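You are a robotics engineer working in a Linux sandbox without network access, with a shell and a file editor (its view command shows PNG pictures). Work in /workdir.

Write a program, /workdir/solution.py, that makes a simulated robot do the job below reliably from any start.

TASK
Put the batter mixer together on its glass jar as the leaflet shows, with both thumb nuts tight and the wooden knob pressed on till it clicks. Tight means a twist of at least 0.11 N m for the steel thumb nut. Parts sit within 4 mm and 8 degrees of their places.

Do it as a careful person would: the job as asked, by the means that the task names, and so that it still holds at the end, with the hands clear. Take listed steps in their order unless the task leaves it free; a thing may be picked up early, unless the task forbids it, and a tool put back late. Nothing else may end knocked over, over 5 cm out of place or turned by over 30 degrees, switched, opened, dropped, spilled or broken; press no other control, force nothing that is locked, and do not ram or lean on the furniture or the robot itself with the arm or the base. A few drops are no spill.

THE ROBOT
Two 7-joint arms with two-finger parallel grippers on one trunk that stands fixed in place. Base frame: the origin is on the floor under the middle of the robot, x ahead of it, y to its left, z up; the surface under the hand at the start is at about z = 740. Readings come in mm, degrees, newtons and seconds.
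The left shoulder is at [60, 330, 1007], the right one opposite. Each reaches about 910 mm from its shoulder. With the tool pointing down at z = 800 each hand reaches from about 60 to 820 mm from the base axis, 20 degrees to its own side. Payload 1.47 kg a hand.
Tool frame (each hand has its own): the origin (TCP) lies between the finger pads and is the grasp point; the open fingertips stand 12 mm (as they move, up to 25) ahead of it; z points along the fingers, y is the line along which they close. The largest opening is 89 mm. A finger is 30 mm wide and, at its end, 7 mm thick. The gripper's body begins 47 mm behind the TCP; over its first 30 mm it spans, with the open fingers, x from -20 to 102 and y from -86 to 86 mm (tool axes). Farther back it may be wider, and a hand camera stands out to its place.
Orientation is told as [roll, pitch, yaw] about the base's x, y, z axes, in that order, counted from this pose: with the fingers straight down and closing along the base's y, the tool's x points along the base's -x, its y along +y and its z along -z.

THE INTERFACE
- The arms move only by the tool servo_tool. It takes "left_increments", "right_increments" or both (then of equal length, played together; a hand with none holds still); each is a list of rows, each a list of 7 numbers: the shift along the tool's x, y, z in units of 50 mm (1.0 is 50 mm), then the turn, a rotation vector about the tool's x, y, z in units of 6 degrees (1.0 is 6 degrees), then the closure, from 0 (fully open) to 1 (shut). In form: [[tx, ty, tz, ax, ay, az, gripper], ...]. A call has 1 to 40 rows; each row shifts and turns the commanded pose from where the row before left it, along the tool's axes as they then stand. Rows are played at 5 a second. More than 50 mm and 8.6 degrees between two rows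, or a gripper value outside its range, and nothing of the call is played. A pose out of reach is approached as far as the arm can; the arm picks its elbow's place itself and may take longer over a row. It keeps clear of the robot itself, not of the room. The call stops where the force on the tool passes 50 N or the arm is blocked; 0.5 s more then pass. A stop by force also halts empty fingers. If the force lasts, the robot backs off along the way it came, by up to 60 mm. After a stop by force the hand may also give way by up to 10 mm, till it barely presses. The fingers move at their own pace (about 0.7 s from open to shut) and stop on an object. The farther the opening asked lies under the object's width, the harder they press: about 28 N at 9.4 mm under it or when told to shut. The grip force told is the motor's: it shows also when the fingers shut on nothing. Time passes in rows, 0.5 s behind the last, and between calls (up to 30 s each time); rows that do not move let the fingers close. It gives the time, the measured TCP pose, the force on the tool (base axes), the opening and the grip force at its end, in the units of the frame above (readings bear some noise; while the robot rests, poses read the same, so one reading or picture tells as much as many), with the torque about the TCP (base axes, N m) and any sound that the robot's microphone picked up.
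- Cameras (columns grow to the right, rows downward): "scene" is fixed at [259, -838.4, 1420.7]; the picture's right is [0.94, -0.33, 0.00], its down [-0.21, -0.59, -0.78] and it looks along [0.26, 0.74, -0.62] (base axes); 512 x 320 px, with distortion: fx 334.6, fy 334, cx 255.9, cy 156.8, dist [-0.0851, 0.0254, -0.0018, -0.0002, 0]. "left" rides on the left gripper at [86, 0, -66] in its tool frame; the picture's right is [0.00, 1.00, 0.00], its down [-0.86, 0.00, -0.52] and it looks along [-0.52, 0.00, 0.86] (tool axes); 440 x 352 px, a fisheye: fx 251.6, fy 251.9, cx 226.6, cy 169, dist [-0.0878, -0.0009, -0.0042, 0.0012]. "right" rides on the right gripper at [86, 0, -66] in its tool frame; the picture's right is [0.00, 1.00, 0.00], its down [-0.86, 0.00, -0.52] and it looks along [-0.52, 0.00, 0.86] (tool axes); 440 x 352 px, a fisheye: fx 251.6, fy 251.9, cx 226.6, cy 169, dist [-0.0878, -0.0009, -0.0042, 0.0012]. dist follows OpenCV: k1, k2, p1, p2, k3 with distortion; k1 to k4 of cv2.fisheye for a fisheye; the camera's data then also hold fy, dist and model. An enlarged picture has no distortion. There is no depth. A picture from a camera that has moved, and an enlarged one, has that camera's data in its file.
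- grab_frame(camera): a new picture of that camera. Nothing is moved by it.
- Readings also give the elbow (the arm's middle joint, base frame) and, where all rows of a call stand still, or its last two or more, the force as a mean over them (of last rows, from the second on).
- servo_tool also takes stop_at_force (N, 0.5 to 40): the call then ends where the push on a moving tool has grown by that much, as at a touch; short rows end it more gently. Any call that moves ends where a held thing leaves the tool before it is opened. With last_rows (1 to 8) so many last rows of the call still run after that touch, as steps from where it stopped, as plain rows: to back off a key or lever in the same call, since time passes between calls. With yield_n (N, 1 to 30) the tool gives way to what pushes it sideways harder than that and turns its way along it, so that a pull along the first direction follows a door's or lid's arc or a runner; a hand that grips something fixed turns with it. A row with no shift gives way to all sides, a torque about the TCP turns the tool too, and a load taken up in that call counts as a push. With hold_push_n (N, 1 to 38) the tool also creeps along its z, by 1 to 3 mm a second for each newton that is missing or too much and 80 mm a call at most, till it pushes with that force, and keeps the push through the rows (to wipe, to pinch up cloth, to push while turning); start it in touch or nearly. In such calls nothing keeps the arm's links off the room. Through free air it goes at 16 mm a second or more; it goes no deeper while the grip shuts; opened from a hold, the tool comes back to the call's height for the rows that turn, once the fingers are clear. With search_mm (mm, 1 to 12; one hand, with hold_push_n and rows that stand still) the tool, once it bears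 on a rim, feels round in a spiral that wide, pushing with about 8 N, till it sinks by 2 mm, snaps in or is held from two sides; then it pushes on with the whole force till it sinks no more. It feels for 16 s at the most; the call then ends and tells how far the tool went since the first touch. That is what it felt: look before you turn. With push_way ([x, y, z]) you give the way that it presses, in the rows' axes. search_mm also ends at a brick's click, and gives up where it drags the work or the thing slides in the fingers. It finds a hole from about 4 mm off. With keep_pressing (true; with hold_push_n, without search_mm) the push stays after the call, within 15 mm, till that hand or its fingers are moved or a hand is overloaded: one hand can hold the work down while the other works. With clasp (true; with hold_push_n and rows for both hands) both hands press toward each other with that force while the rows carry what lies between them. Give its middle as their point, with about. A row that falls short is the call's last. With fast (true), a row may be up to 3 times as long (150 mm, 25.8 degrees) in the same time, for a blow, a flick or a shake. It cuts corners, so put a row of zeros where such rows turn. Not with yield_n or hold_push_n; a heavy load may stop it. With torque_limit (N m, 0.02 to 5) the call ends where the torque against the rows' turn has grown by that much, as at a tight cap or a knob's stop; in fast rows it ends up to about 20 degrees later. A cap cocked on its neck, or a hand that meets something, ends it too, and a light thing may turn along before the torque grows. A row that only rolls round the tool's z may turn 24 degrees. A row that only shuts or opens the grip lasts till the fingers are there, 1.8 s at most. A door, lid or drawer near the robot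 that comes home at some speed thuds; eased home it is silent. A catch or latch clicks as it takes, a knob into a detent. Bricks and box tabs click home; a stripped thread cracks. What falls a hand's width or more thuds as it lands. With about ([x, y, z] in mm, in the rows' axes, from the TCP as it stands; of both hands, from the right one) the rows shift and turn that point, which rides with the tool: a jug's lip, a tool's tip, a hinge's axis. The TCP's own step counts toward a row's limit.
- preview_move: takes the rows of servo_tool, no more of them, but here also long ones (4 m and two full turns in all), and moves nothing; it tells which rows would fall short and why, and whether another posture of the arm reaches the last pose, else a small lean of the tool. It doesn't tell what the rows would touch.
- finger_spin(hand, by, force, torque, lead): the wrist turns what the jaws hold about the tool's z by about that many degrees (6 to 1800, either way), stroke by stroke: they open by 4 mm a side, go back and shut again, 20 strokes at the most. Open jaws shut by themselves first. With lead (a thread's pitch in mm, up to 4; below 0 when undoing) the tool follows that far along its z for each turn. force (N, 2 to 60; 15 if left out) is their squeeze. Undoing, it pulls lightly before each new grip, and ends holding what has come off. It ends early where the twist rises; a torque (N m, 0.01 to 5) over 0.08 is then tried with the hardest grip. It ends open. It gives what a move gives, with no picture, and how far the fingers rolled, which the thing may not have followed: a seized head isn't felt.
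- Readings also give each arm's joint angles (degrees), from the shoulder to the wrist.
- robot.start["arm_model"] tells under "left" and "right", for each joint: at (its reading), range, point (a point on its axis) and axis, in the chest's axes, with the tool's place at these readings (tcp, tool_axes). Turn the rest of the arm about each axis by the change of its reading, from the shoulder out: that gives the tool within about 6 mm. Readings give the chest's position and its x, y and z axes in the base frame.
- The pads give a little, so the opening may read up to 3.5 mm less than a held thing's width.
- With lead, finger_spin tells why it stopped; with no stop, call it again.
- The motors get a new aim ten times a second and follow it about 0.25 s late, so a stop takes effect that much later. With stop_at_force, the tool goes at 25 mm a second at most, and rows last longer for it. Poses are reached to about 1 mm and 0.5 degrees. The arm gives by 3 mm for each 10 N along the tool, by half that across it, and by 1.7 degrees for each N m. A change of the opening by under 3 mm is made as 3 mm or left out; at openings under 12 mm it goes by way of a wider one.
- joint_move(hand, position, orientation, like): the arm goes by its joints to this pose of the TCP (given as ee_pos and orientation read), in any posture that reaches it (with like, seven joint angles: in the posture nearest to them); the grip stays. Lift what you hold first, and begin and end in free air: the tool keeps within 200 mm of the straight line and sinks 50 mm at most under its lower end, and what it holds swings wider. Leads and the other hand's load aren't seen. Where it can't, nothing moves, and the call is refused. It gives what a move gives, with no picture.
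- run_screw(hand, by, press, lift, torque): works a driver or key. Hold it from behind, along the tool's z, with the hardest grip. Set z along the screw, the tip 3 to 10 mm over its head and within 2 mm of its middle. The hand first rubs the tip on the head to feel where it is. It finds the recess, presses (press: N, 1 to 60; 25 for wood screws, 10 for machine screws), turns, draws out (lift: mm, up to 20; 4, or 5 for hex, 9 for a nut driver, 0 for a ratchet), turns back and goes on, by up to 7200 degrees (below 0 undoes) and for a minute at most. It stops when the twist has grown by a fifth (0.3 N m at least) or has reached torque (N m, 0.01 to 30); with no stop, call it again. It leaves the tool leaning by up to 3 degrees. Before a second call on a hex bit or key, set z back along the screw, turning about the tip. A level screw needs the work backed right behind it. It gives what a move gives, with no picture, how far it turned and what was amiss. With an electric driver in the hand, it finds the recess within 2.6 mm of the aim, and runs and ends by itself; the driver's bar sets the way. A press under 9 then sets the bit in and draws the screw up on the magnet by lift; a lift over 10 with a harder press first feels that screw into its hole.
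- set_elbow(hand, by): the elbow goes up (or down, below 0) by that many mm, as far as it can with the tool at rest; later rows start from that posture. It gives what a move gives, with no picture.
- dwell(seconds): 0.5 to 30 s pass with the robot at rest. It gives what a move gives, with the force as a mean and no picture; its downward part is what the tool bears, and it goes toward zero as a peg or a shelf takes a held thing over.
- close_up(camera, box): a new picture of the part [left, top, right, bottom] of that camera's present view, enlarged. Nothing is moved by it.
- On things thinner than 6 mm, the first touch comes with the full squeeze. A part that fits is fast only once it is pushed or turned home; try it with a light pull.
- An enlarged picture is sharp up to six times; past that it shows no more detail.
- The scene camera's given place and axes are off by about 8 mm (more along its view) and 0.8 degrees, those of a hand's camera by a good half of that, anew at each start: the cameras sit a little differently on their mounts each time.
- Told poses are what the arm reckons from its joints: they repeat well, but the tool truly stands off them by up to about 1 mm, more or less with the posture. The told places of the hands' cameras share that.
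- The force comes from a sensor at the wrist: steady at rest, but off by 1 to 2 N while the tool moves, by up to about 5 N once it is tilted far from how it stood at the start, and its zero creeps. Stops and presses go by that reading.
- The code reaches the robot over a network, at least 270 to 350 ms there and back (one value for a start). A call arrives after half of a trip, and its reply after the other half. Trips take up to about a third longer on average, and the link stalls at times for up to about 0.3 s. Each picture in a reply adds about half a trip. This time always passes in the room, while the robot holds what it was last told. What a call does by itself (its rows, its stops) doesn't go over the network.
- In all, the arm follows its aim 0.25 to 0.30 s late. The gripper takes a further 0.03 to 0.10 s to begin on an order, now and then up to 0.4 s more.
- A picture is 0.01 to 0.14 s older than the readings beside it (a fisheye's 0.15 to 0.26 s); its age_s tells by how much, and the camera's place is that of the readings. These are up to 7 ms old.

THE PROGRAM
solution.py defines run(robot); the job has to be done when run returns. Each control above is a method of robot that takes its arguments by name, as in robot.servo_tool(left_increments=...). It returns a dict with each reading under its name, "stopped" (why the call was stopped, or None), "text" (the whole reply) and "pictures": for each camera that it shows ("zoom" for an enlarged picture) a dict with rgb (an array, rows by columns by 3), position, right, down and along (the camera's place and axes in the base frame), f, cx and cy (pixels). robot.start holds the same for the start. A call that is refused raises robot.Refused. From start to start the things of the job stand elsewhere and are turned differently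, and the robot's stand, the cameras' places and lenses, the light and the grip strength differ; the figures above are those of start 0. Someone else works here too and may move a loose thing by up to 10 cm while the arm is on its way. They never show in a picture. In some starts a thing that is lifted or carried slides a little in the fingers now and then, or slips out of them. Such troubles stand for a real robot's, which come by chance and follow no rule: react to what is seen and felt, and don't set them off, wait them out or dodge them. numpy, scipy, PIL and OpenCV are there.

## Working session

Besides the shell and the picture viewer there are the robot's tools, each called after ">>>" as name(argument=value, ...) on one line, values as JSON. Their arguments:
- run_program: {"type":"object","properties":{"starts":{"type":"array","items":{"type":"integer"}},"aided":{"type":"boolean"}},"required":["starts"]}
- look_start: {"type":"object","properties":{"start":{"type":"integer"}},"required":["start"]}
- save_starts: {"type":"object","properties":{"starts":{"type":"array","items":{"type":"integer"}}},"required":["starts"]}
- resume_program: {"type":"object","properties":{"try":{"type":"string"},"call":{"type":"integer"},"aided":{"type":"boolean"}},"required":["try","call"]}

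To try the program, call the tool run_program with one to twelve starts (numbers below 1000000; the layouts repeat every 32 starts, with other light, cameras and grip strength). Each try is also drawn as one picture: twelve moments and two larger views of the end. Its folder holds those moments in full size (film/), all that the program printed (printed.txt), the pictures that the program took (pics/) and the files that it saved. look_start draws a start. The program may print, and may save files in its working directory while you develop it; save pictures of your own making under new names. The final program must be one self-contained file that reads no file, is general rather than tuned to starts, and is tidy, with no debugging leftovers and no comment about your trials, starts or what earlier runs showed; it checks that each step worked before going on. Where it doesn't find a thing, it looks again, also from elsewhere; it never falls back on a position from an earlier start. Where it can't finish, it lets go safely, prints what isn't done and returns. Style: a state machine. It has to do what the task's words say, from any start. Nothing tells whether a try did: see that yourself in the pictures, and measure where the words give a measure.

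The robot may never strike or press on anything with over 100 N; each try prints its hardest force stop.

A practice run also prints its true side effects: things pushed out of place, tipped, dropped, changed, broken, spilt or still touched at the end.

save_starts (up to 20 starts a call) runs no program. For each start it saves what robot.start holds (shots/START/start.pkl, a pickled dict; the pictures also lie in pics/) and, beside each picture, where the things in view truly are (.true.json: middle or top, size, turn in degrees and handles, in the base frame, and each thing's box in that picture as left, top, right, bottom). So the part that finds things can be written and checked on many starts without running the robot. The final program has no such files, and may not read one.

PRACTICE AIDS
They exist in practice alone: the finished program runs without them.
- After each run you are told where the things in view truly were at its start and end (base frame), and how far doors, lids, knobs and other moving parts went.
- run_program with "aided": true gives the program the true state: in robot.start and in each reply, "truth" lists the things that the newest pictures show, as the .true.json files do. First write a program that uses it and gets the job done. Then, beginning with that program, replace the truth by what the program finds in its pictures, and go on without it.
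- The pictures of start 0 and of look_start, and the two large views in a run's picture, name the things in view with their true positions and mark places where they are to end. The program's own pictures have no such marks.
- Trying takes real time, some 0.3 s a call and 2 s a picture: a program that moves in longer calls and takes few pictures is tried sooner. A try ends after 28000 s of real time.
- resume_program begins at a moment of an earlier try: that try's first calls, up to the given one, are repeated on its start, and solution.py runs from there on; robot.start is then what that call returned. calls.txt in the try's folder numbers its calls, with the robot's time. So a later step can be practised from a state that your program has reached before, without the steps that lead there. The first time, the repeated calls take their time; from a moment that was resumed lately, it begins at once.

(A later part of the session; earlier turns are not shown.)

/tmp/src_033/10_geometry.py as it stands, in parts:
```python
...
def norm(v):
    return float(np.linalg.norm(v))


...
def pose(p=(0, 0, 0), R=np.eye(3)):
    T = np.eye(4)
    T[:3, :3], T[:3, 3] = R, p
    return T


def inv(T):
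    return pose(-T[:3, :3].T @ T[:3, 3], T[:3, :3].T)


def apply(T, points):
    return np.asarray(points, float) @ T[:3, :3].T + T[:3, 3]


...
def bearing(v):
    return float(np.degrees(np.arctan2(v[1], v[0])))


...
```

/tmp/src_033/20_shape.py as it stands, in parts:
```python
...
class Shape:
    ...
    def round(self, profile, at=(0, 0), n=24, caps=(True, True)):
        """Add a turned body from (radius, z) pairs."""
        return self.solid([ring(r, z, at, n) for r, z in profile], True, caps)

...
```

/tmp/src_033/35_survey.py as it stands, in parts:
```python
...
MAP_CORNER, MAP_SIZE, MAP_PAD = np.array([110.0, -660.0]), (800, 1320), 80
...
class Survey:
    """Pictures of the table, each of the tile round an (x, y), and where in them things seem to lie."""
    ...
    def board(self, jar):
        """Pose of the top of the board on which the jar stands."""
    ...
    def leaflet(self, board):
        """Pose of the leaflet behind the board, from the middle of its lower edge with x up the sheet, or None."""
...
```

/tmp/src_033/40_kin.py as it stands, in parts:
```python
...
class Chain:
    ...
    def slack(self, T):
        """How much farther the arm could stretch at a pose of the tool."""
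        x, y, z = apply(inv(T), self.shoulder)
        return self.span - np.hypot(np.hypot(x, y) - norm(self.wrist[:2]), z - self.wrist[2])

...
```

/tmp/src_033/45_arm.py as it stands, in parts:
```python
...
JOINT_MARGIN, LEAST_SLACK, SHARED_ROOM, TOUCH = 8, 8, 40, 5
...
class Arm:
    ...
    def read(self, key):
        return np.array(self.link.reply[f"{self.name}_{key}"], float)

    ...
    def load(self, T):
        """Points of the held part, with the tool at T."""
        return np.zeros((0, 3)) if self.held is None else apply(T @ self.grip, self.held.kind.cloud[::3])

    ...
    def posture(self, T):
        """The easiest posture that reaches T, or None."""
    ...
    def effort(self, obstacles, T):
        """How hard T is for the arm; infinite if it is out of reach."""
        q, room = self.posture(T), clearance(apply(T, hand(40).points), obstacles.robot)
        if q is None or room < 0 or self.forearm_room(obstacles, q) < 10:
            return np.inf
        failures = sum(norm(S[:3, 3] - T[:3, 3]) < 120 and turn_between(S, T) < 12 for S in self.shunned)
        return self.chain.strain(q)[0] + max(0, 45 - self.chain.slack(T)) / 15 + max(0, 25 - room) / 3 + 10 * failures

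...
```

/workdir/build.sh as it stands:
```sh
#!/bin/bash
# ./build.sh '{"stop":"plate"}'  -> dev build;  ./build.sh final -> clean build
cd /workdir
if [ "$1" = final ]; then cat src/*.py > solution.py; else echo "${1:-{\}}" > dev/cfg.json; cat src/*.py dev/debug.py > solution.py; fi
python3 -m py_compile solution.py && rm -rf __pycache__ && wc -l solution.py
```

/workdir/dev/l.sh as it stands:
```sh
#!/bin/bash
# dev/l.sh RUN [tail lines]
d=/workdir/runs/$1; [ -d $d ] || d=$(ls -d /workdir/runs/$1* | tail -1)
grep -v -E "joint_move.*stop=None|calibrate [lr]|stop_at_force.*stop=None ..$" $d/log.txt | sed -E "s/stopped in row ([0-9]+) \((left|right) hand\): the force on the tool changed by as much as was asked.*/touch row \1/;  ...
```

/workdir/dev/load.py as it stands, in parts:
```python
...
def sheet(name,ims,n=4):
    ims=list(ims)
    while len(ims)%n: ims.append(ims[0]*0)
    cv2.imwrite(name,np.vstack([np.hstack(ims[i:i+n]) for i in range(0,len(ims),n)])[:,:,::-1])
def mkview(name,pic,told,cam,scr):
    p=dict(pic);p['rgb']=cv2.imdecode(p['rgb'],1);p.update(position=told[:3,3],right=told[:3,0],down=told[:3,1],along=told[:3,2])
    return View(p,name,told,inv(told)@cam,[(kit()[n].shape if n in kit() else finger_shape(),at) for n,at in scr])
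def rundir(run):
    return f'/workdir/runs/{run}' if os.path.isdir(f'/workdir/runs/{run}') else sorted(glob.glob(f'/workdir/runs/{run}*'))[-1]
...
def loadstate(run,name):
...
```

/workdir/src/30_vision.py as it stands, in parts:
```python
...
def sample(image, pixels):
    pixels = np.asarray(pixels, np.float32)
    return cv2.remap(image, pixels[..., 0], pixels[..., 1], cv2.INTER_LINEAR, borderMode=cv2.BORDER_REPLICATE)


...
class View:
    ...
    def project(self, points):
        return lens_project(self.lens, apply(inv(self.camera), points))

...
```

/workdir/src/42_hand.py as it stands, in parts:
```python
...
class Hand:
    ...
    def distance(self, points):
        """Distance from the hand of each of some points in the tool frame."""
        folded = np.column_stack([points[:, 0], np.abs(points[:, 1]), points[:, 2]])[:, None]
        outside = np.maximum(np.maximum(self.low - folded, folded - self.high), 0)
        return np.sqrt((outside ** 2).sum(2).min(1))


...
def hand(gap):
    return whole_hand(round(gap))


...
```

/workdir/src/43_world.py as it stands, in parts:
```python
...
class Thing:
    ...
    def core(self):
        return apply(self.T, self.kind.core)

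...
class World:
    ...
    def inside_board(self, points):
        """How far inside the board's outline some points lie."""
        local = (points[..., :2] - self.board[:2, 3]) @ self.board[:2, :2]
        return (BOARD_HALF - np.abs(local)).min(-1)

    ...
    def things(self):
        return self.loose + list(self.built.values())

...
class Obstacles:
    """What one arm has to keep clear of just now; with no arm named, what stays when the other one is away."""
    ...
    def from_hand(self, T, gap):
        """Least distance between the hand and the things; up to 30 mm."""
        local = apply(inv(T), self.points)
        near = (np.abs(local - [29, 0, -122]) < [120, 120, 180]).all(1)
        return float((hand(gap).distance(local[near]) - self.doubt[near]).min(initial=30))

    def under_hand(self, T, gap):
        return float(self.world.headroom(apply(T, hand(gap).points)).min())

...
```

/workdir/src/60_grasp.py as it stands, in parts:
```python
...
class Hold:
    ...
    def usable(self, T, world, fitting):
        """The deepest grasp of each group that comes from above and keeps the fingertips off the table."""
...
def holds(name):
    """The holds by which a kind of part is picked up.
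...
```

```bash
cd /workdir; OMP_NUM_THREADS=1 timeout 400 python3 dev/dry.py 1 16; ./build.sh '{"troubles":12}'
```

```text
16 1 OK  calls 557 t 1068 cpu 97 [2.7, 'held', 'park:thumb nut 2', 'held']
2293 solution.py
```

>>> run_program(starts=[5,14,16,20,23,29,31,15])

```text
start 5: the program ran to its end; ended at 1025 s after 398 calls; force stops 0; side effects: none; picture: runs/034_start5/film.png
truly, at the start (base frame, mm): wire beater middle [676.0, 221.0, 759.0], turned 164.0 degrees; wire beater middle [667.0, 296.0, 767.0], turned 98.0 degrees; cream gear plate middle [479.0, 246.0, 775.0], turned -56.0 degrees; small brass gear middle [677.0, -6.0, 746.0], turned -67.0 degrees; small brass gear middle [652.0, 113.0, 758.0], turned -97.0 degrees; large red gear middle [491.0, -373.0, 779.0], turned 54.0 degrees; green bridge middle [520.0, -180.0, 764.0], turned -90.0 degrees; green crank middle [675.0, -263.0, 764.0], turned 42.0 degrees; steel thumb nut middle [604.0, -267.0, 759.0], turned -121.0 degrees; steel thumb nut middle [607.0, -338.0, 759.0], turned 36.0 degrees; wooden crank knob middle [642.0, -87.0, 764.0], turned -60.0 degrees; glass mixer jar middle [515.0, 20.0, 807.0], turned -90.0 degrees; oak parts board middle [495.0, 20.0, 754.0], turned -90.0 degrees
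truly, at the end (base frame, mm): wire beater middle [499.0, -5.0, 823.0], turned -90.0 degrees; wire beater middle [499.0, 47.0, 823.0], turned 90.0 degrees; cream gear plate middle [515.0, 22.0, 879.0], turned -90.0 degrees; small brass gear middle [677.0, -6.0, 746.0], turned -67.0 degrees; small brass gear middle [499.0, 48.0, 874.0], turned 0.0 degrees; large red gear middle [491.0, -373.0, 779.0], turned 54.0 degrees; green bridge middle [520.0, -180.0, 764.0], turned -90.0 degrees; green crank middle [676.0, -263.0, 764.0], turned 42.0 degrees; steel thumb nut middle [604.0, -267.0, 759.0], turned -121.0 degrees; steel thumb nut middle [607.0, -338.0, 759.0], turned 36.0 degrees; wooden crank knob middle [642.0, -87.0, 764.0], turned -60.0 degrees
beater 1: in place
beater 2: in place
plate: in place
brass gear 1: no grasp reaches the brass gear
brass gear 1: in place
brass gear 2: no grasp reaches the brass gear
brass gear 2: no grasp reaches the brass gear
brass gear 2: no grasp reaches the brass gear
brass gear 2: no grasp reaches the brass gear
brass gear 2: no grasp reaches the brass gear
brass gear 2: no grasp reaches the brass gear
brass gear 2: no grasp reaches the brass gear
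brass gear 2: no grasp reaches the brass gear
brass gear 2: no grasp reaches the brass gear
brass gear 2: no grasp reaches the brass gear
brass gear 2: no grasp reaches the brass gear
Not done: brass gear 2, red gear, bridge, thumb nut 1, thumb nut 2, crank, knob

start 14: the program ran to its end; ended at 914 s after 397 calls; force stops 0; side effects: none; picture: runs/034_start14/film.png
truly, at the start (base frame, mm): wire beater middle [585.0, 165.0, 771.0], turned -40.0 degrees; wire beater middle [577.0, 297.0, 770.0], turned 74.0 degrees; cream gear plate middle [373.0, 336.0, 775.0], turned -32.0 degrees; small brass gear middle [629.0, -279.0, 746.0], turned -130.0 degrees; small brass gear middle [600.0, -132.0, 758.0], turned 38.0 degrees; large red gear middle [362.0, -244.0, 779.0], turned 165.0 degrees; green bridge middle [470.0, -130.0, 764.0], turned -90.0 degrees; green crank middle [317.0, 187.0, 767.0], turned -25.0 degrees; steel thumb nut middle [368.0, -318.0, 759.0], turned 27.0 degrees; steel thumb nut middle [427.0, -321.0, 759.0], turned -16.0 degrees; wooden crank knob middle [268.0, 1.0, 759.0], turned 148.0 degrees; glass mixer jar middle [465.0, 70.0, 807.0], turned -90.0 degrees; oak parts board middle [445.0, 70.0, 754.0], turned -90.0 degrees
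truly, at the end (base frame, mm): wire beater middle [448.0, 96.0, 823.0], turned -90.0 degrees; wire beater middle [448.0, 44.0, 823.0], turned 90.0 degrees; cream gear plate middle [463.0, 70.0, 879.0], turned -90.0 degrees; small brass gear middle [448.0, 96.0, 874.0], turned -90.0 degrees; small brass gear middle [600.0, -132.0, 758.0], turned 38.0 degrees; large red gear middle [362.0, -244.0, 779.0], turned 165.0 degrees; green bridge middle [470.0, -130.0, 764.0], turned -90.0 degrees; green crank middle [317.0, 187.0, 767.0], turned -25.0 degrees; steel thumb nut middle [368.0, -318.0, 759.0], turned 27.0 degrees; steel thumb nut middle [427.0, -321.0, 759.0], turned -16.0 degrees; wooden crank knob middle [268.0, 1.0, 759.0], turned 147.0 degrees; glass mixer jar middle [465.0, 70.0, 807.0], turned -90.0 degrees; oak parts board middle [445.0, 70.0, 754.0], turned -90.0 degrees; leaflet middle [784.0, 115.0, 873.0], turned -82.0 degrees
beater 1: in place
beater 2: the fingers met something beside the beater
beater 2: in place
plate: in place
brass gear 1: no grasp reaches the brass gear
brass gear 1: in place
brass gear 2: no grasp reaches the brass gear
brass gear 2: no grasp reaches the brass gear
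brass gear 2: no grasp reaches the brass gear
brass gear 2: no grasp reaches the brass gear
brass gear 2: no grasp reaches the brass gear
brass gear 2: no grasp reaches the brass gear
brass gear 2: no grasp reaches the brass gear
brass gear 2: no grasp reaches the brass gear
brass gear 2: no grasp reaches the brass gear
brass gear 2: no grasp reaches the brass gear

start 16: the program ran to its end; ended at 2082 s after 782 calls; force stops 0; side effects: none; picture: runs/034_start16/film.png
truly, at the start (base frame, mm): wire beater middle [717.0, 75.0, 760.0], turned 178.0 degrees; wire beater middle [610.0, 260.0, 771.0], turned -15.0 degrees; cream gear plate middle [410.0, 274.0, 775.0], turned 98.0 degrees; small brass gear middle [570.0, 145.0, 758.0], turned 149.0 degrees; small brass gear middle [664.0, 44.0, 758.0], turned 94.0 degrees; large red gear middle [688.0, -334.0, 779.0], turned -117.0 degrees; green bridge middle [570.0, -180.0, 764.0], turned -90.0 degrees; green crank middle [405.0, -150.0, 767.0], turned -1.0 degrees; steel thumb nut middle [463.0, -362.0, 759.0], turned -106.0 degrees; steel thumb nut middle [362.0, -277.0, 754.0], turned -83.0 degrees; wooden crank knob middle [711.0, -177.0, 764.0], turned -26.0 degrees; glass mixer jar middle [565.0, 20.0, 807.0], turned -90.0 degrees; oak parts board middle [545.0, 20.0, 754.0], turned -90.0 degrees
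truly, at the end (base frame, mm): wire beater middle [550.0, -6.0, 823.0], turned 0.0 degrees; wire beater middle [551.0, 46.0, 823.0], turned 91.0 degrees; cream gear plate middle [567.0, 20.0, 879.0], turned -91.0 degrees; small brass gear middle [551.0, 46.0, 874.0], turned -90.0 degrees; small brass gear middle [550.0, -6.0, 874.0], turned -91.0 degrees; large red gear middle [576.0, 20.0, 895.0], turned -89.0 degrees; green bridge middle [576.0, 20.0, 885.0], turned -91.0 degrees; green crank middle [553.0, 19.0, 921.0], turned -179.0 degrees; steel thumb nut middle [577.0, 70.0, 896.0], turned -135.0 degrees; steel thumb nut middle [575.0, -30.0, 896.0], turned 163.0 degrees; wooden crank knob middle [529.0, 19.0, 937.0], turned -8.0 degrees
beater 1: in place
beater 2: in place
plate: in place
brass gear 1: the brass gear has been moved
brass gear 1: in place
brass gear 2: in place
red gear: in place
bridge: in place
thumb nut 1: in place
thumb nut 2: in place
crank: in place
knob: in place
The mixer is put together.

start 20: the program ran to its end; ended at 1962 s after 735 calls; force stops 0; side effects: none; picture: runs/034_start20/film.png
truly, at the start (base frame, mm): wire beater middle [553.0, 20.0, 767.0], turned 157.0 degrees; wire beater middle [496.0, 212.0, 773.0], turned 14.0 degrees; cream gear plate middle [328.0, 202.0, 775.0], turned -81.0 degrees; small brass gear middle [575.0, -193.0, 752.0], turned 54.0 degrees; small brass gear middle [490.0, -254.0, 758.0], turned -147.0 degrees; large red gear middle [208.0, -393.0, 774.0], turned -177.0 degrees; green bridge middle [420.0, -280.0, 764.0], turned -90.0 degrees; green crank middle [347.0, -212.0, 767.0], turned 130.0 degrees; steel thumb nut middle [472.0, -356.0, 759.0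], turned 174.0 degrees; steel thumb nut middle [453.0, -466.0, 759.0], turned 97.0 degrees; wooden crank knob middle [259.0, -279.0, 764.0], turned -52.0 degrees; glass mixer jar middle [415.0, -80.0, 807.0], turned -90.0 degrees; oak parts board middle [395.0, -80.0, 754.0], turned -90.0 degrees; leaflet middle [713.0, -167.0, 873.0], turned -89.0 degrees
truly, at the end (base frame, mm): wire beater middle [399.0, -107.0, 823.0], turned -179.0 degrees; wire beater middle [400.0, -55.0, 823.0], turned -180.0 degrees; cream gear plate middle [416.0, -82.0, 879.0], turned -93.0 degrees; small brass gear middle [398.0, -107.0, 874.0], turned -1.0 degrees; small brass gear middle [401.0, -55.0, 874.0], turned 179.0 degrees; large red gear middle [425.0, -82.0, 895.0], turned 179.0 degrees; green bridge middle [426.0, -82.0, 885.0], turned -93.0 degrees; green crank middle [402.0, -82.0, 920.0], turned 179.0 degrees; steel thumb nut middle [423.0, -133.0, 896.0], turned 162.0 degrees; steel thumb nut middle [427.0, -33.0, 896.0], turned 107.0 degrees; wooden crank knob middle [378.0, -82.0, 936.0], turned 53.0 degrees
beater 1: in place
beater 2: in place
plate: in place
brass gear 1: in place
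brass gear 2: the brass gear slipped out of the fingers
brass gear 2: in place
red gear: in place
bridge: in place
thumb nut 1: in place
thumb nut 2: no free way for the right arm
thumb nut 2: in place
crank: in place
knob: in place
The mixer is put together.

start 23: the program ran to its end; ended at 1997 s after 758 calls; force stops 0; side effects: none; picture: runs/034_start23/film.png
truly, at the start (base frame, mm): wire beater middle [634.0, 217.0, 756.0], turned -156.0 degrees; wire beater middle [487.0, 328.0, 773.0], turned 89.0 degrees; cream gear plate middle [331.0, 267.0, 775.0], turned -88.0 degrees; small brass gear middle [625.0, -240.0, 751.0], turned -91.0 degrees; small brass gear middle [377.0, -158.0, 758.0], turned 178.0 degrees; large red gear middle [486.0, -231.0, 779.0], turned 1.0 degrees; green bridge middle [470.0, -130.0, 764.0], turned -90.0 degrees; green crank middle [336.0, -78.0, 767.0], turned -59.0 degrees; steel thumb nut middle [281.0, -266.0, 759.0], turned 65.0 degrees; steel thumb nut middle [423.0, -226.0, 759.0], turned -14.0 degrees; wooden crank knob middle [279.0, 28.0, 763.0], turned -114.0 degrees; glass mixer jar middle [465.0, 70.0, 807.0], turned -90.0 degrees; oak parts board middle [445.0, 70.0, 754.0], turned -90.0 degrees
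truly, at the end (base frame, mm): wire beater middle [451.0, 45.0, 823.0], turned 1.0 degrees; wire beater middle [450.0, 97.0, 823.0], turned -180.0 degrees; cream gear plate middle [467.0, 71.0, 879.0], turned -89.0 degrees; small brass gear middle [451.0, 45.0, 874.0], turned -89.0 degrees; small brass gear middle [451.0, 97.0, 874.0], turned -180.0 degrees; large red gear middle [476.0, 72.0, 895.0], turned 1.0 degrees; green bridge middle [477.0, 72.0, 885.0], turned -89.0 degrees; green crank middle [453.0, 71.0, 920.0], turned -179.0 degrees; steel thumb nut middle [477.0, 21.0, 896.0], turned 107.0 degrees; steel thumb nut middle [476.0, 121.0, 896.0], turned 134.0 degrees; wooden crank knob middle [429.0, 71.0, 936.0], turned 6.0 degrees; pot stand frame middle [555.0, -765.0, 749.0], turned -90.0 degrees
beater 1: in place
beater 2: in place
plate: in place
brass gear 1: in place
brass gear 2: in place
red gear: in place
bridge: the bridge slipped out of the fingers
bridge: in place
thumb nut 1: in place
thumb nut 2: in place
crank: in place
knob: in place
The mixer is put together.

start 29: the program ran to its end; ended at 1975 s after 726 calls; force stops 0; side effects: none; picture: runs/034_start29/film.png
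truly, at the start (base frame, mm): wire beater middle [637.0, -26.0, 767.0], turned 37.0 degrees; wire beater middle [667.0, 268.0, 760.0], turned 9.0 degrees; cream gear plate middle [468.0, 136.0, 775.0], turned -146.0 degrees; small brass gear middle [348.0, -140.0, 758.0], turned -5.0 degrees; small brass gear middle [454.0, -301.0, 758.0], turned -117.0 degrees; large red gear middle [542.0, -440.0, 779.0], turned 180.0 degrees; green bridge middle [520.0, -230.0, 764.0], turned -90.0 degrees; green crank middle [315.0, 10.0, 764.0], turned 22.0 degrees; steel thumb nut middle [411.0, -422.0, 759.0], turned 9.0 degrees; steel thumb nut middle [463.0, -391.0, 759.0], turned -126.0 degrees; wooden crank knob middle [661.0, -347.0, 764.0], turned -34.0 degrees; glass mixer jar middle [515.0, -30.0, 807.0], turned -90.0 degrees; oak parts board middle [495.0, -30.0, 754.0], turned -90.0 degrees
truly, at the end (base frame, mm): wire beater middle [502.0, -56.0, 823.0], turned -179.0 degrees; wire beater middle [501.0, -4.0, 823.0], turned -90.0 degrees; cream gear plate middle [518.0, -30.0, 879.0], turned -90.0 degrees; small brass gear middle [503.0, -4.0, 874.0], turned -90.0 degrees; small brass gear middle [503.0, -56.0, 874.0], turned -89.0 degrees; large red gear middle [527.0, -29.0, 895.0], turned -89.0 degrees; green bridge middle [527.0, -29.0, 885.0], turned -90.0 degrees; green crank middle [504.0, -30.0, 920.0], turned -179.0 degrees; steel thumb nut middle [527.0, -80.0, 896.0], turned 15.0 degrees; steel thumb nut middle [526.0, 20.0, 896.0], turned -137.0 degrees; wooden crank knob middle [480.0, -30.0, 936.0], turned -32.0 degrees
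beater 1: the beater has been moved
beater 1: in place
beater 2: in place
plate: in place
brass gear 1: in place
brass gear 2: in place
red gear: in place
bridge: in place
thumb nut 1: in place
thumb nut 2: the thumb nut is not where it seemed to be
thumb nut 2: in place
crank: in place
knob: in place
The mixer is put together.

start 31: the program ran to its end; ended at 1178 s after 496 calls; force stops 0; side effects: none; picture: runs/034_start31/film.png
truly, at the start (base frame, mm): wire beater middle [721.0, 142.0, 760.0], turned -20.0 degrees; wire beater middle [688.0, 298.0, 770.0], turned 89.0 degrees; cream gear plate middle [521.0, 223.0, 775.0], turned -96.0 degrees; small brass gear middle [725.0, -96.0, 752.0], turned 148.0 degrees; small brass gear middle [663.0, 71.0, 758.0], turned -162.0 degrees; large red gear middle [467.0, -339.0, 779.0], turned -62.0 degrees; green bridge middle [570.0, -130.0, 764.0], turned -90.0 degrees; green crank middle [696.0, -31.0, 767.0], turned 3.0 degrees; steel thumb nut middle [626.0, -339.0, 759.0], turned -87.0 degrees; steel thumb nut middle [579.0, -311.0, 759.0], turned -55.0 degrees; wooden crank knob middle [668.0, -87.0, 764.0], turned 140.0 degrees; glass mixer jar middle [565.0, 70.0, 807.0], turned -90.0 degrees; oak parts board middle [545.0, 70.0, 754.0], turned -90.0 degrees
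truly, at the end (base frame, mm): wire beater middle [549.0, 96.0, 823.0], turned -180.0 degrees; wire beater middle [549.0, 44.0, 823.0], turned 1.0 degrees; cream gear plate middle [565.0, 71.0, 879.0], turned -90.0 degrees; small brass gear middle [726.0, -96.0, 752.0], turned 148.0 degrees; small brass gear middle [549.0, 97.0, 874.0], turned 0.0 degrees; large red gear middle [467.0, -339.0, 779.0], turned -62.0 degrees; green bridge middle [570.0, -130.0, 764.0], turned -90.0 degrees; green crank middle [696.0, -31.0, 767.0], turned 3.0 degrees; steel thumb nut middle [626.0, -339.0, 759.0], turned -87.0 degrees; steel thumb nut middle [579.0, -311.0, 759.0], turned -55.0 degrees; wooden crank knob middle [668.0, -87.0, 764.0], turned 140.0 degrees; glass mixer jar middle [565.0, 70.0, 807.0], turned -90.0 degrees; oak parts board middle [545.0, 70.0, 754.0], turned -90.0 degrees; leaflet middle [855.0, 70.0, 873.0], turned -90.0 degrees
beater 1: the jar is not where it was
beater 1: in place
beater 2: the beater is not where it seemed to be
beater 2: the jar is not where it was
beater 2: in place
plate: in place
brass gear 1: no grasp reaches the brass gear
brass gear 1: no grasp reaches the brass gear
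brass gear 1: the left camera gets no view
brass gear 1: in place
brass gear 2: no grasp reaches the brass gear
brass gear 2: no grasp reaches the brass gear
brass gear 2: no grasp reaches the brass gear
brass gear 2: no grasp reaches the brass gear
brass gear 2: no grasp reaches the brass gear
brass gear 2: no grasp reaches the brass gear

start 15: the program ran to its end; ended at 1953 s after 736 calls; force stops 0; side effects: none; picture: runs/034_start15/film.png
truly, at the start (base frame, mm): wire beater middle [639.0, 325.0, 771.0], turned 153.0 degrees; wire beater middle [691.0, -14.0, 767.0], turned 81.0 degrees; cream gear plate middle [511.0, 202.0, 775.0], turned -113.0 degrees; small brass gear middle [741.0, -356.0, 746.0], turned -82.0 degrees; small brass gear middle [602.0, 82.0, 758.0], turned -79.0 degrees; large red gear middle [398.0, -384.0, 779.0], turned 175.0 degrees; green bridge middle [570.0, -230.0, 764.0], turned -90.0 degrees; green crank middle [409.0, -233.0, 767.0], turned 176.0 degrees; steel thumb nut middle [506.0, -428.0, 759.0], turned 51.0 degrees; steel thumb nut middle [589.0, -371.0, 759.0], turned 72.0 degrees; wooden crank knob middle [416.0, -152.0, 764.0], turned -174.0 degrees; glass mixer jar middle [565.0, -30.0, 807.0], turned -90.0 degrees; oak parts board middle [545.0, -30.0, 754.0], turned -90.0 degrees
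truly, at the end (base frame, mm): wire beater middle [550.0, -57.0, 823.0], turned -179.0 degrees; wire beater middle [550.0, -5.0, 823.0], turned 90.0 degrees; cream gear plate middle [566.0, -32.0, 879.0], turned -91.0 degrees; small brass gear middle [550.0, -58.0, 874.0], turned 93.0 degrees; small brass gear middle [551.0, -5.0, 874.0], turned 179.0 degrees; large red gear middle [576.0, -33.0, 895.0], turned -178.0 degrees; green bridge middle [576.0, -32.0, 885.0], turned -91.0 degrees; green crank middle [552.0, -34.0, 921.0], turned -178.0 degrees; steel thumb nut middle [575.0, -82.0, 896.0], turned 104.0 degrees; steel thumb nut middle [576.0, 18.0, 896.0], turned 164.0 degrees; wooden crank knob middle [528.0, -35.0, 937.0], turned -33.0 degrees
beater 1: in place
beater 2: in place
plate: in place
brass gear 1: in place
brass gear 2: in place
red gear: in place
bridge: in place
thumb nut 1: the thumb nut is not where it seemed to be
thumb nut 1: in place
thumb nut 2: in place
crank: in place
knob: in place
The mixer is put together.
```

```bash
cd /workdir; for s in 5 14 31; do echo "--- $s"; dev/l.sh 034_start$s 900 170 | grep -A16 -m1 "brass gear 2: find"; done
```

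```text
--- 5
== #326 t=810 real=1114 brass gear 2: find
 fit67 identify r brass gear a=0.68 core [676.79 -6.35 745.71] tilt 0.5 yaw 113.2
== #334 t=837 real=1138 brass gear 2: plan
 plan none 0.2s
 plan none 0.2s
!! ['plan'] no grasp reaches the brass gear
== #334 t=837 real=1138 brass gear 2: choose
== #334 t=837 real=1138 brass gear 2: find
 fit68 identify r brass gear a=0.66 core [677.16 -6.63 745.67] tilt 0.5 yaw 113.1
== #340 t=855 real=1158 brass gear 2: plan
 plan none 0.2s
 plan none 0.2s
!! ['plan'] no grasp reaches the brass gear
== #340 t=855 real=1158 brass gear 2: choose
== #340 t=855 real=1158 brass gear 2: find
 fit69 identify r brass gear a=0.67 core [676.87 -6.72 746.07] tilt 0.3 yaw 113.2
== #346 t=872 real=1177 brass gear 2: plan
--- 14
== #307 t=720 real=1036 brass gear 2: find
 refused joint_move was refused: it found no way there; nothing moved
 #313 off right [-0.77 0.52 2.54] 1.4 at [527.95 17.42 1007.73] [] 
 #314 off right [-3.95 0.04 8.61] 3.3 at [539.19 -130.2 978.75] [] [128.6 44.3 -97.5 140.4 60.9 11.7 -12.4]
 fit63 identify r stand a=0.28 core [598.87 -132.19 757.34] tilt 7.6 yaw -3.6
 fit64 identify r brass gear a=0.83 core [599.59 -131.89 757.81] tilt 0.4 yaw -141.7
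== #321 t=746 real=1060 brass gear 2: plan
 plan none 0.8s
 plan none 0.8s
!! ['plan'] no grasp reaches the brass gear
== #321 t=746 real=1062 brass gear 2: choose
== #321 t=746 real=1062 brass gear 2: find
 fit65 identify r stand a=0.28 core [599.17 -130.91 757.85] tilt 7.6 yaw 3.3
 fit66 identify r brass gear a=0.81 core [599.71 -131.4 757.78] tilt 0.5 yaw 38.3
== #327 t=756 real=1075 brass gear 2: plan
 plan none 0.8s
 plan none 1.3s
--- 31
== #452 t=1081 real=1484 brass gear 2: find
 #453 off left [2.42 0.39 1.24] 0.4 at [400. 560.87 1100. ] [] 
 #454 off right [-1.05 -1.09 -1.99] 0.5 at [716.58 -106.87 829.7 ] [] 
 fit80 identify r beater a=0.12 core [766.64 -79.43 769.33] tilt 93.7 yaw -26.4
 fit81 identify r brass gear a=0.66 core [725.37 -95. 752.17] tilt 36.1 yaw 147.8
== #459 t=1098 real=1505 brass gear 2: plan
 plan none 0.1s
 plan none 0.1s
!! ['plan'] no grasp reaches the brass gear
== #459 t=1098 real=1506 brass gear 2: choose
== #459 t=1098 real=1506 brass gear 2: find
 fit82 identify r beater a=0.13 core [770.15 -86.58 750.03] tilt 105.1 yaw -1.6
 fit83 identify r brass gear a=0.67 core [725.53 -95.35 752.31] tilt 36.1 yaw -32.1
== #465 t=1111 real=1524 brass gear 2: plan
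 plan none 0.1s
 plan none 0.1s
!! ['plan'] no grasp reaches the brass gear
```

```bash
cd /workdir; cat > /tmp/why.py <<'E'
exec(open('/workdir/dev/load.py').read())
for run,st in [a.split(':') for a in sys.argv[1:]]:
    job=loadstate(run,st);w=job.world;th=job.part
    print('---',run,st,'core',th.core,'axis',th.T[:3,2],'board',w.board[:3,3],'%.2f'%bearing(w.board[:3,0]),'inside %.1f'%w.inside_board(th.core),'leaf',w.sheet[0],w.sheet[47])
    print('   near',[(t.kind.name,t.core.round(),t.doubt) for t in w.things() if t is not th and norm(t.core-th.core)<160])
    obs=Obstacles(w,None,th);C=collections.Counter()
    for h in holds(th.kind.name):
      for g in h.usable(th.T,w,False):
        T=th.T@g.T
        sl=[a.chain.slack(T) for a in job.arms]
        if max(sl)<LEAST_SLACK: C['reach',int(round(max(sl),-1))]+=1;continue
        gap=g.width+5
        room=min(obs.from_hand(T@pose([0,0,-b]),gap) for b in (0,22,45))
        if room<.3:
            loc=apply(inv(T),obs.points);d=hand(gap).distance(loc)-obs.doubt;p=obs.points[d.argmin()]
            who='sheet' if d.argmin()<len(w.sheet) else min([t for t in w.things() if t is not th],key=lambda t:np.linalg.norm(t.cloud-p,axis=1).min()).kind.name
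            C['room',who]+=1;continue
        if obs.under_hand(T,gap)<1.2: C['under']+=1;continue
        if hand(gap).distance(apply(inv(g.T),th.kind.cloud)).min()<1.5: C['self']+=1;continue
        C[tuple('slack' if a.chain.slack(T)<LEAST_SLACK else 'effort' if a.effort(obs,T)==np.inf else 'approach' if a.posture(T@pose([0,0,-45])) is None else 'OK' for a in job.arms)]+=1
    print('   ',dict(C))
E
python3 /tmp/why.py 034_start5:334_plan 034_start31:459_plan 034_start14:321_plan; for s in 5 14 15 16 20 23 29 31; do grep -m1 stock runs/034_start$s/log.txt | sed 's/.*jar/jar/'; done
```

```text
--- 034_start5 334_plan core [676.79  -6.35 745.71] axis [-0.01 -0.01  1.  ] board [494.46  22.94 752.  ] 0.39 inside -12.1 leaf [ 627.88 -146.53  739.86] [763.61 250.93 739.51]
   near [('knob', array([639., -82., 764.]), 6.0)]
    {('reach', -140): 2, ('reach', -130): 2, ('room', 'sheet'): 12, ('reach', -80): 2, ('reach', -70): 2}
--- 034_start31 459_plan core [725.37 -95.   752.17] axis [ 0.59 -0.01  0.81] board [553.36  65.5  751.99] -0.03 inside -2.1 leaf [ 769.81 -152.93  738.68] [770.03 267.07 739.61]
   near [('rails', array([ 570., -129.,  757.]), 0.0), ('bridge', array([ 572., -130.,  756.]), 6.0), ('crank', array([697., -32., 761.]), 6.0), ('beater', array([761., -87., 755.]), 6.0), ('knob', array([667., -88., 765.]), 0.0)]
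    {('room', 'bridge'): 1, ('room', 'beater'): 4, ('reach', -80): 6, ('reach', -20): 2, ('reach', -200): 2, ('reach', -210): 2, ('reach', -70): 4, ('reach', -140): 6, ('reach', -150): 2, ('room', 'sheet'): 1}
--- 034_start14 321_plan core [ 599.59 -131.89  757.81] axis [0.   0.01 1.  ] board [449.13  67.19 751.98] 0.04 inside 19.7 leaf [ 732.48 -166.84  739.81] [672.8  248.89 742.83]
   near [('bridge', array([ 470., -130.,  764.]), 0.0), ('stand', array([ 604., -133.,  767.]), 6.0), ('rails', array([ 470., -130.,  756.]), 0.0)]
    {('room', 'stand'): 206, ('reach', -40): 2, ('reach', -60): 2, ('reach', -20): 2}
jar 512,25 board [494.46  22.94 752.  ] leaf [697.19  56.43 739.68]
jar 466,72 board [449.13  67.19 751.98] leaf [702.01  45.45 741.35]
jar 569,-23 board [547.57 -23.94 751.98] leaf [807.19 -14.66 739.22]
jar 564,23 board [545.64  22.46 751.99] leaf [801.23 -51.16 736.28]
jar 419,-76 board [399.1  -74.49 752.  ] leaf [ 619.15 -157.43  739.23]
jar 461,68 board [442.08  66.79 751.98] leaf [702.25  80.41 737.59]
jar 521,-33 board [500.55 -28.71 751.99] leaf [738.5  -60.17 739.93]
jar 574,70 board [553.36  65.5  751.99] leaf [769.92  61.54 739.16]
```

```bash
cd /workdir; dev/l.sh 034_start31 900 230 | grep -B7 -A2 -E "^!!.*(jar is not|no view|seemed)" | cut -c1-330; echo; dev/l.sh 034_start20 900 230 | grep -B9 -A3 -E "^!!" | cut -c1-260
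```

```text
 fit25 held l beater a=0.51 core [463.88 -31.37 888.49] d [0.05 0.18 -0.1 ] r [-0.01 0.23 0.05]
 fit26 take r beater a=0.50 core [461.76 -29.94 889.66] tilt 50.5 yaw -89.8 d [-2.12 1.42 1.17] r [0.19 -0.05 0.11]
 fit27 held r beater a=0.43 core [462.63 -29.81 889.56] d [0.02 -0.12 0.02] r [-0. -0.12 -0.16]
== #114 t=296 real=433 beater 1: fit
 refused joint_move was refused: it found no way there; nothing moved
 fit28 inspect r jar a=0.09 core [570.91 71.59 760.89] tilt 0.3 yaw -82.8 d [-1.59 -3.09 -3.11] r [-0.09 -0.24 7.22]
 fit29 inspect r jar a=0.34 core [563.02 70.66 765.35] tilt 0.5 yaw -89.8
!! ['fit', 'inspect'] the jar is not where it was
== #129 t=326 real=476 beater 1: survey
 stock rails 570,-129; plate 522,223; red gear 466,-339; bridge 573,-132; crank 698,-32; brass gear 664,72; brass gear 725,-94; beater 419,-166; thumb nut 581,-316; thumb nut 627,-342; knob 668,-88; stand 656,326; stand 656,241; j
--
 fit33 inspect r jar a=0.45 core [564.62 71. 766.11] tilt 0.2 yaw -90.3 d [-0.83 0.83 0.78] r [0.1 0.31 -0.14]
 fit34 inspect r jar a=0.45 core [564.63 71.01 766.09] tilt 0.2 yaw -90.3
 fit35 locate r beater a=0.44 core [548.38 96.75 825.43] tilt 0.2 yaw 89.7 d [-0.29 0.38 0.34] r [-0.01 -0.16 -0.05]
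== #186 t=454 real=689 beater 2: choose
== #186 t=454 real=689 beater 2: find
 fit36 identify r beater a=0.03 core [418.7 -167.85 759.03] tilt 105.3 yaw 81.1
 fit37 identify r beater a=0.06 core [408.31 -159.2 787.1 ] tilt 91.5 yaw -177.9
!! ['find', 'refute'] the beater is not where it seemed to be
== #194 t=477 real=715 beater 2: survey
 #195 off right [-0.18 0.82 2.52] 0.2 at [400. -561.13 1100. ] [] 
--
== #263 t=638 real=917 beater 2: fit
 fit46 inspect r jar a=0.46 core [563.94 70.1 765.58] tilt 0.1 yaw -90.1 d [0.91 -0.68 -0.51] r [-0.06 -0.2 0.16]
 fit47 inspect r jar a=0.46 core [563.93 70.08 765.59] tilt 0.1 yaw -90.2
 fit48 held r beater a=0.39 core [547.34 43.91 938.33] d [-0.43 0.02 0.09] r [-0.09 0.06 0.07]
== #279 t=676 real=984 beater 2: check
 fit49 inspect r jar a=0.41 core [564.35 70.76 765.6 ] tilt 0.1 yaw -90.5 d [-0.65 0.4 0.01] r [0.19 -0.05 -0.38]
 fit50 inspect r jar a=0.41 core [564.37 70.75 765.6 ] tilt 0.1 yaw -90.6
!! ['check', 'inspect'] the jar is not where it was
== #286 t=684 real=995 beater 2: survey
 #310 off left [1.01 1.38 1.93] 0.2 at [400. 560.87 1100. ] [] 
--
 fit69 held l brass gear a=0.70 core [663.59 71.09 802.53] d [-0.29 -0.05 0.03] r [-0.04 0.01 0.35]
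== #404 t=964 real=1327 brass gear 1: fit
 #404 blocked left no free way for the left arm from [664.41 71.79 827.72] to [558.95 59.76 1058.88] [-0.09 -0.16 -0.98] [0.49 0.85 -0.19]
 #404 blocked left no free way for the left arm from [664.41 71.79 827.72] to [554.41 64.16 1058.88] [-0.16 -0.09 -0.98] [0.85 0.49 -0.19]
 #404 blocked left no free way for the left arm from [664.41 71.79 827.72] to [565.09 58.23 1058.88] [-0. -0.19 -0.98] [0. 0.98 -0.19]
 #404 blocked left no free way for the left arm from [664.41 71.79 827.72] to [450.61 4.23 1006.36] [0.42 0.24 -0.87] [0.76 0.44 0.49]
 #404 blocked left no free way for the left arm from [664.41 71.79 827.72] to [552.67 70.24 1058.88] [-0.19 0. -0.98] [0.98 0. -0.19]
!! ['fit', 'inspect', 'tour'] the left camera gets no view
== #404 t=964 real=1334 brass gear 1: choose
== #404 t=964 real=1334 brass gear 1: fit

 fit57 locate r brass gear a=0.75 core [400.3 -54.05 873.95] tilt 0.3 yaw 1.4 d [0.74 0.7 -0.74] r [0.31 0.06 -0.03]
== #275 t=658 real=938 brass gear 2: choose
== #275 t=658 real=938 brass gear 2: find
 fit58 identify r brass gear a=0.64 core [574.85 -194.07 752.1 ] tilt 38.5 yaw 53.3
== #282 t=676 real=957 brass gear 2: plan
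 plan right cost 11.9 gcost 5.1 tilt 20 side -160 pitch 45 g [-7.99 2.6 31.37] room 6.6 open 11 0.5s
== #282 t=676 real=958 brass gear 2: pick
 fit59 take r brass gear a=0.77 core [575.51 -193.57 751.95] tilt 39.3 yaw 53.7 d [0.66 0.5 -0.16] r [-0.15 0.81 0.2 ]
 #291 right {} pos [585.2 -196.7 819.9] F [0.8 -0.3 0.2] M [0.01 0.12 0.04] gap 0.0 stop=stopped in row 6 (right hand): the held thing left the tool; the commanded pose is now the measured one []
!! ['pick', 'line', 'line', 'call'] the brass gear slipped out of the fingers
== #291 t=696 real=975 brass gear 2: survey
 #292 off right [1.71 -0.59 0.26] 0.3 at [400. -560.96 1100. ] [] 
 #311 off left [2.06 1.72 -1.8 ] 0.6 at [400. 561.04 1100. ] [] 
--
 #546 off right [-1.75 0.08 0.46] 0.1 at [407.71 -84.9 1058.66] [] 
 fit98 inspect r bridged plate a=0.71 core [417.23 -80.34 867.88] tilt 0.6 yaw -91.2 d [0.29 0.81 -0.4 ] r [0.02 -0.23 -0.32]
 fit99 held r thumb nut a=0.67 core [424.16 -130.12 921.7 ] d [-0.14 -0.01 0.12] r [-0.01 -0.13 0.25]
 #555 right {saf: 5} pos [425.6 -131.3 921.7] F [1.2 -0.3 -0.2] M [0.06 0.25 0.01] gap 25.9 stop=touch row 14
== #557 t=1427 real=2536 thumb nut 2: check
 fit100 inspect r bridged plate a=0.75 core [417.1 -81.25 867.87] tilt 0.6 yaw -90.8 d [0.92 -0.1 -0.02] r [-0.01 0. 0.46]
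 fit101 locate r thumb nut a=0.81 core [425.15 -131.09 903.47] tilt 0.4 yaw -0.9 d [-0.63 0.18 2.22] r [-0.4 -0.15 -0.49]
== #566 t=1437 real=2547 thumb nut 2: tighten
 #572 blocked right no free way for the right arm from [400.62 -560.96 1099.4 ] to [387.42 40.67 941.35] [0.48 -0.87 -0.1 ] [0.05 -0.09 0.99]
!! ['tighten', '__enter__', 'leaning', 'go', 'go', '<genexpr>', 'route'] no free way for the right arm
== #572 t=1458 real=2565 thumb nut 2: choose
== #572 t=1458 real=2565 thumb nut 2: check
 fit102 inspect l bridged plate a=0.74 core [416.71 -81.32 867.97] tilt 0.7 yaw -90.4 d [0.07 -0.39 0.1 ] r [-0.1 0.28 0.32]
```

```bash
cd /workdir; cat > /tmp/lf.py <<'E'
exec(open('/workdir/dev/load.py').read())
ims=[]
for run in sys.argv[1:]:
    D=pickle.load(open(f'{rundir(run)}/survey1.pkl','rb'));V={t:mkview(*v) for t,v in D.items()}
    st=sorted(glob.glob(f'{rundir(run)}/state/*_choose.pkl'),key=lambda f:int(os.path.basename(f).split('_')[0]))[0]
    job=loadstate(run,os.path.basename(st)[:-4]);w=job.world
    for v in V.values(): v.camera=v.told@{a.name:a for a in job.arms}[v.name].correction
    S=Survey(V,740.);B=S.board(w.built['jar'].core);L=S.leaflet(B)
    print(run,'board',B[:3,3],'was',w.board[:3,3],'leaf',L[:3,3],'%.1f'%bearing(L[:3,1]),'mid',apply(L,[148.5,0,0]),'was',w.sheet[24])
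    im=np.zeros((*MAP_SIZE,3),np.uint8)
    for (tile,view) in V.items():
        low=np.maximum(np.array(tile)-125-MAP_CORNER,0).astype(int);high=np.minimum(np.array(tile)+125-MAP_CORNER,MAP_SIZE).astype(int)
        part=np.s_[low[0]:high[0],low[1]:high[1]];xy=np.moveaxis(np.mgrid[part],0,-1)+MAP_CORNER
        im[part]=sample(view.rgb,view.project(np.dstack([xy,np.full(xy.shape[:2],740.)])))
    for p,c in ((w.sheet[:48],(255,0,0)),(apply(L,[[0,a,0] for a in range(-210,211,9)]),(0,0,255))):
        for q in p: cv2.circle(im,(int(q[1]-MAP_CORNER[1]),int(q[0]-MAP_CORNER[0])),2,c,-1)
    ims.append(im[400:790,200:1150][::-1,::-1].copy())
sheet('/workdir/dev/m.png',ims,2)
E
OMP_NUM_THREADS=1 python3 /tmp/lf.py 034_start5 034_start14 034_start20 034_start31; dev/l.sh 034_start31 900 200 | grep -A8 "gets no view"
```

```text
034_start5 board [494.91  20.53 752.  ] was [494.46  22.94 752.  ] leaf [696.88  48.9  739.7 ] 70.6 mid [760.53  26.66 872.02] was [697.19  56.43 739.68]
034_start14 board [445.1   68.43 751.98] was [449.13  67.19 751.98] leaf [697.73  41.54 742.37] 98.2 mid [764.62  50.02 874.68] was [702.01  45.45 741.35]
034_start20 board [394.47 -80.59 752.  ] was [399.1  -74.49 752.  ] leaf [ 616.92 -168.34  743.21] 90.9 mid [ 684.43 -168.76  875.48] was [ 619.15 -157.43  739.23]
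034_start31 board [544.9   70.68 752.02] was [553.36  65.5  751.99] leaf [761.47  60.08 739.03] 90.1 mid [828.88  59.71 871.35] was [769.92  61.54 739.16]
!! ['fit', 'inspect', 'tour'] the left camera gets no view
== #404 t=964 real=1334 brass gear 1: choose
== #404 t=964 real=1334 brass gear 1: fit
 fit70 inspect l plate a=0.73 core [565.66 70.64 867.85] tilt 0.1 yaw -90.1 d [0. -0.04 -0.02] r [0.03 -0.02 0. ]
 fit71 locate l beater a=0.49 core [549.27 96.34 823.64] tilt 0.0 yaw 89.8 d [-0.32 -0.41 0.7 ] r [0.04 -0.02 -0.18]
== #411 t=980 real=1360 brass gear 1: park
 #413 off left [-1.07 1.29 0.99] 0.5 at [443.31 -75.52 783.24] [] 
== #415 t=996 real=1381 brass gear 1: find
 #416 off left [0.01 -0.54 6.04] 0.5 at [400. 560.87 1100. ] [] 
```

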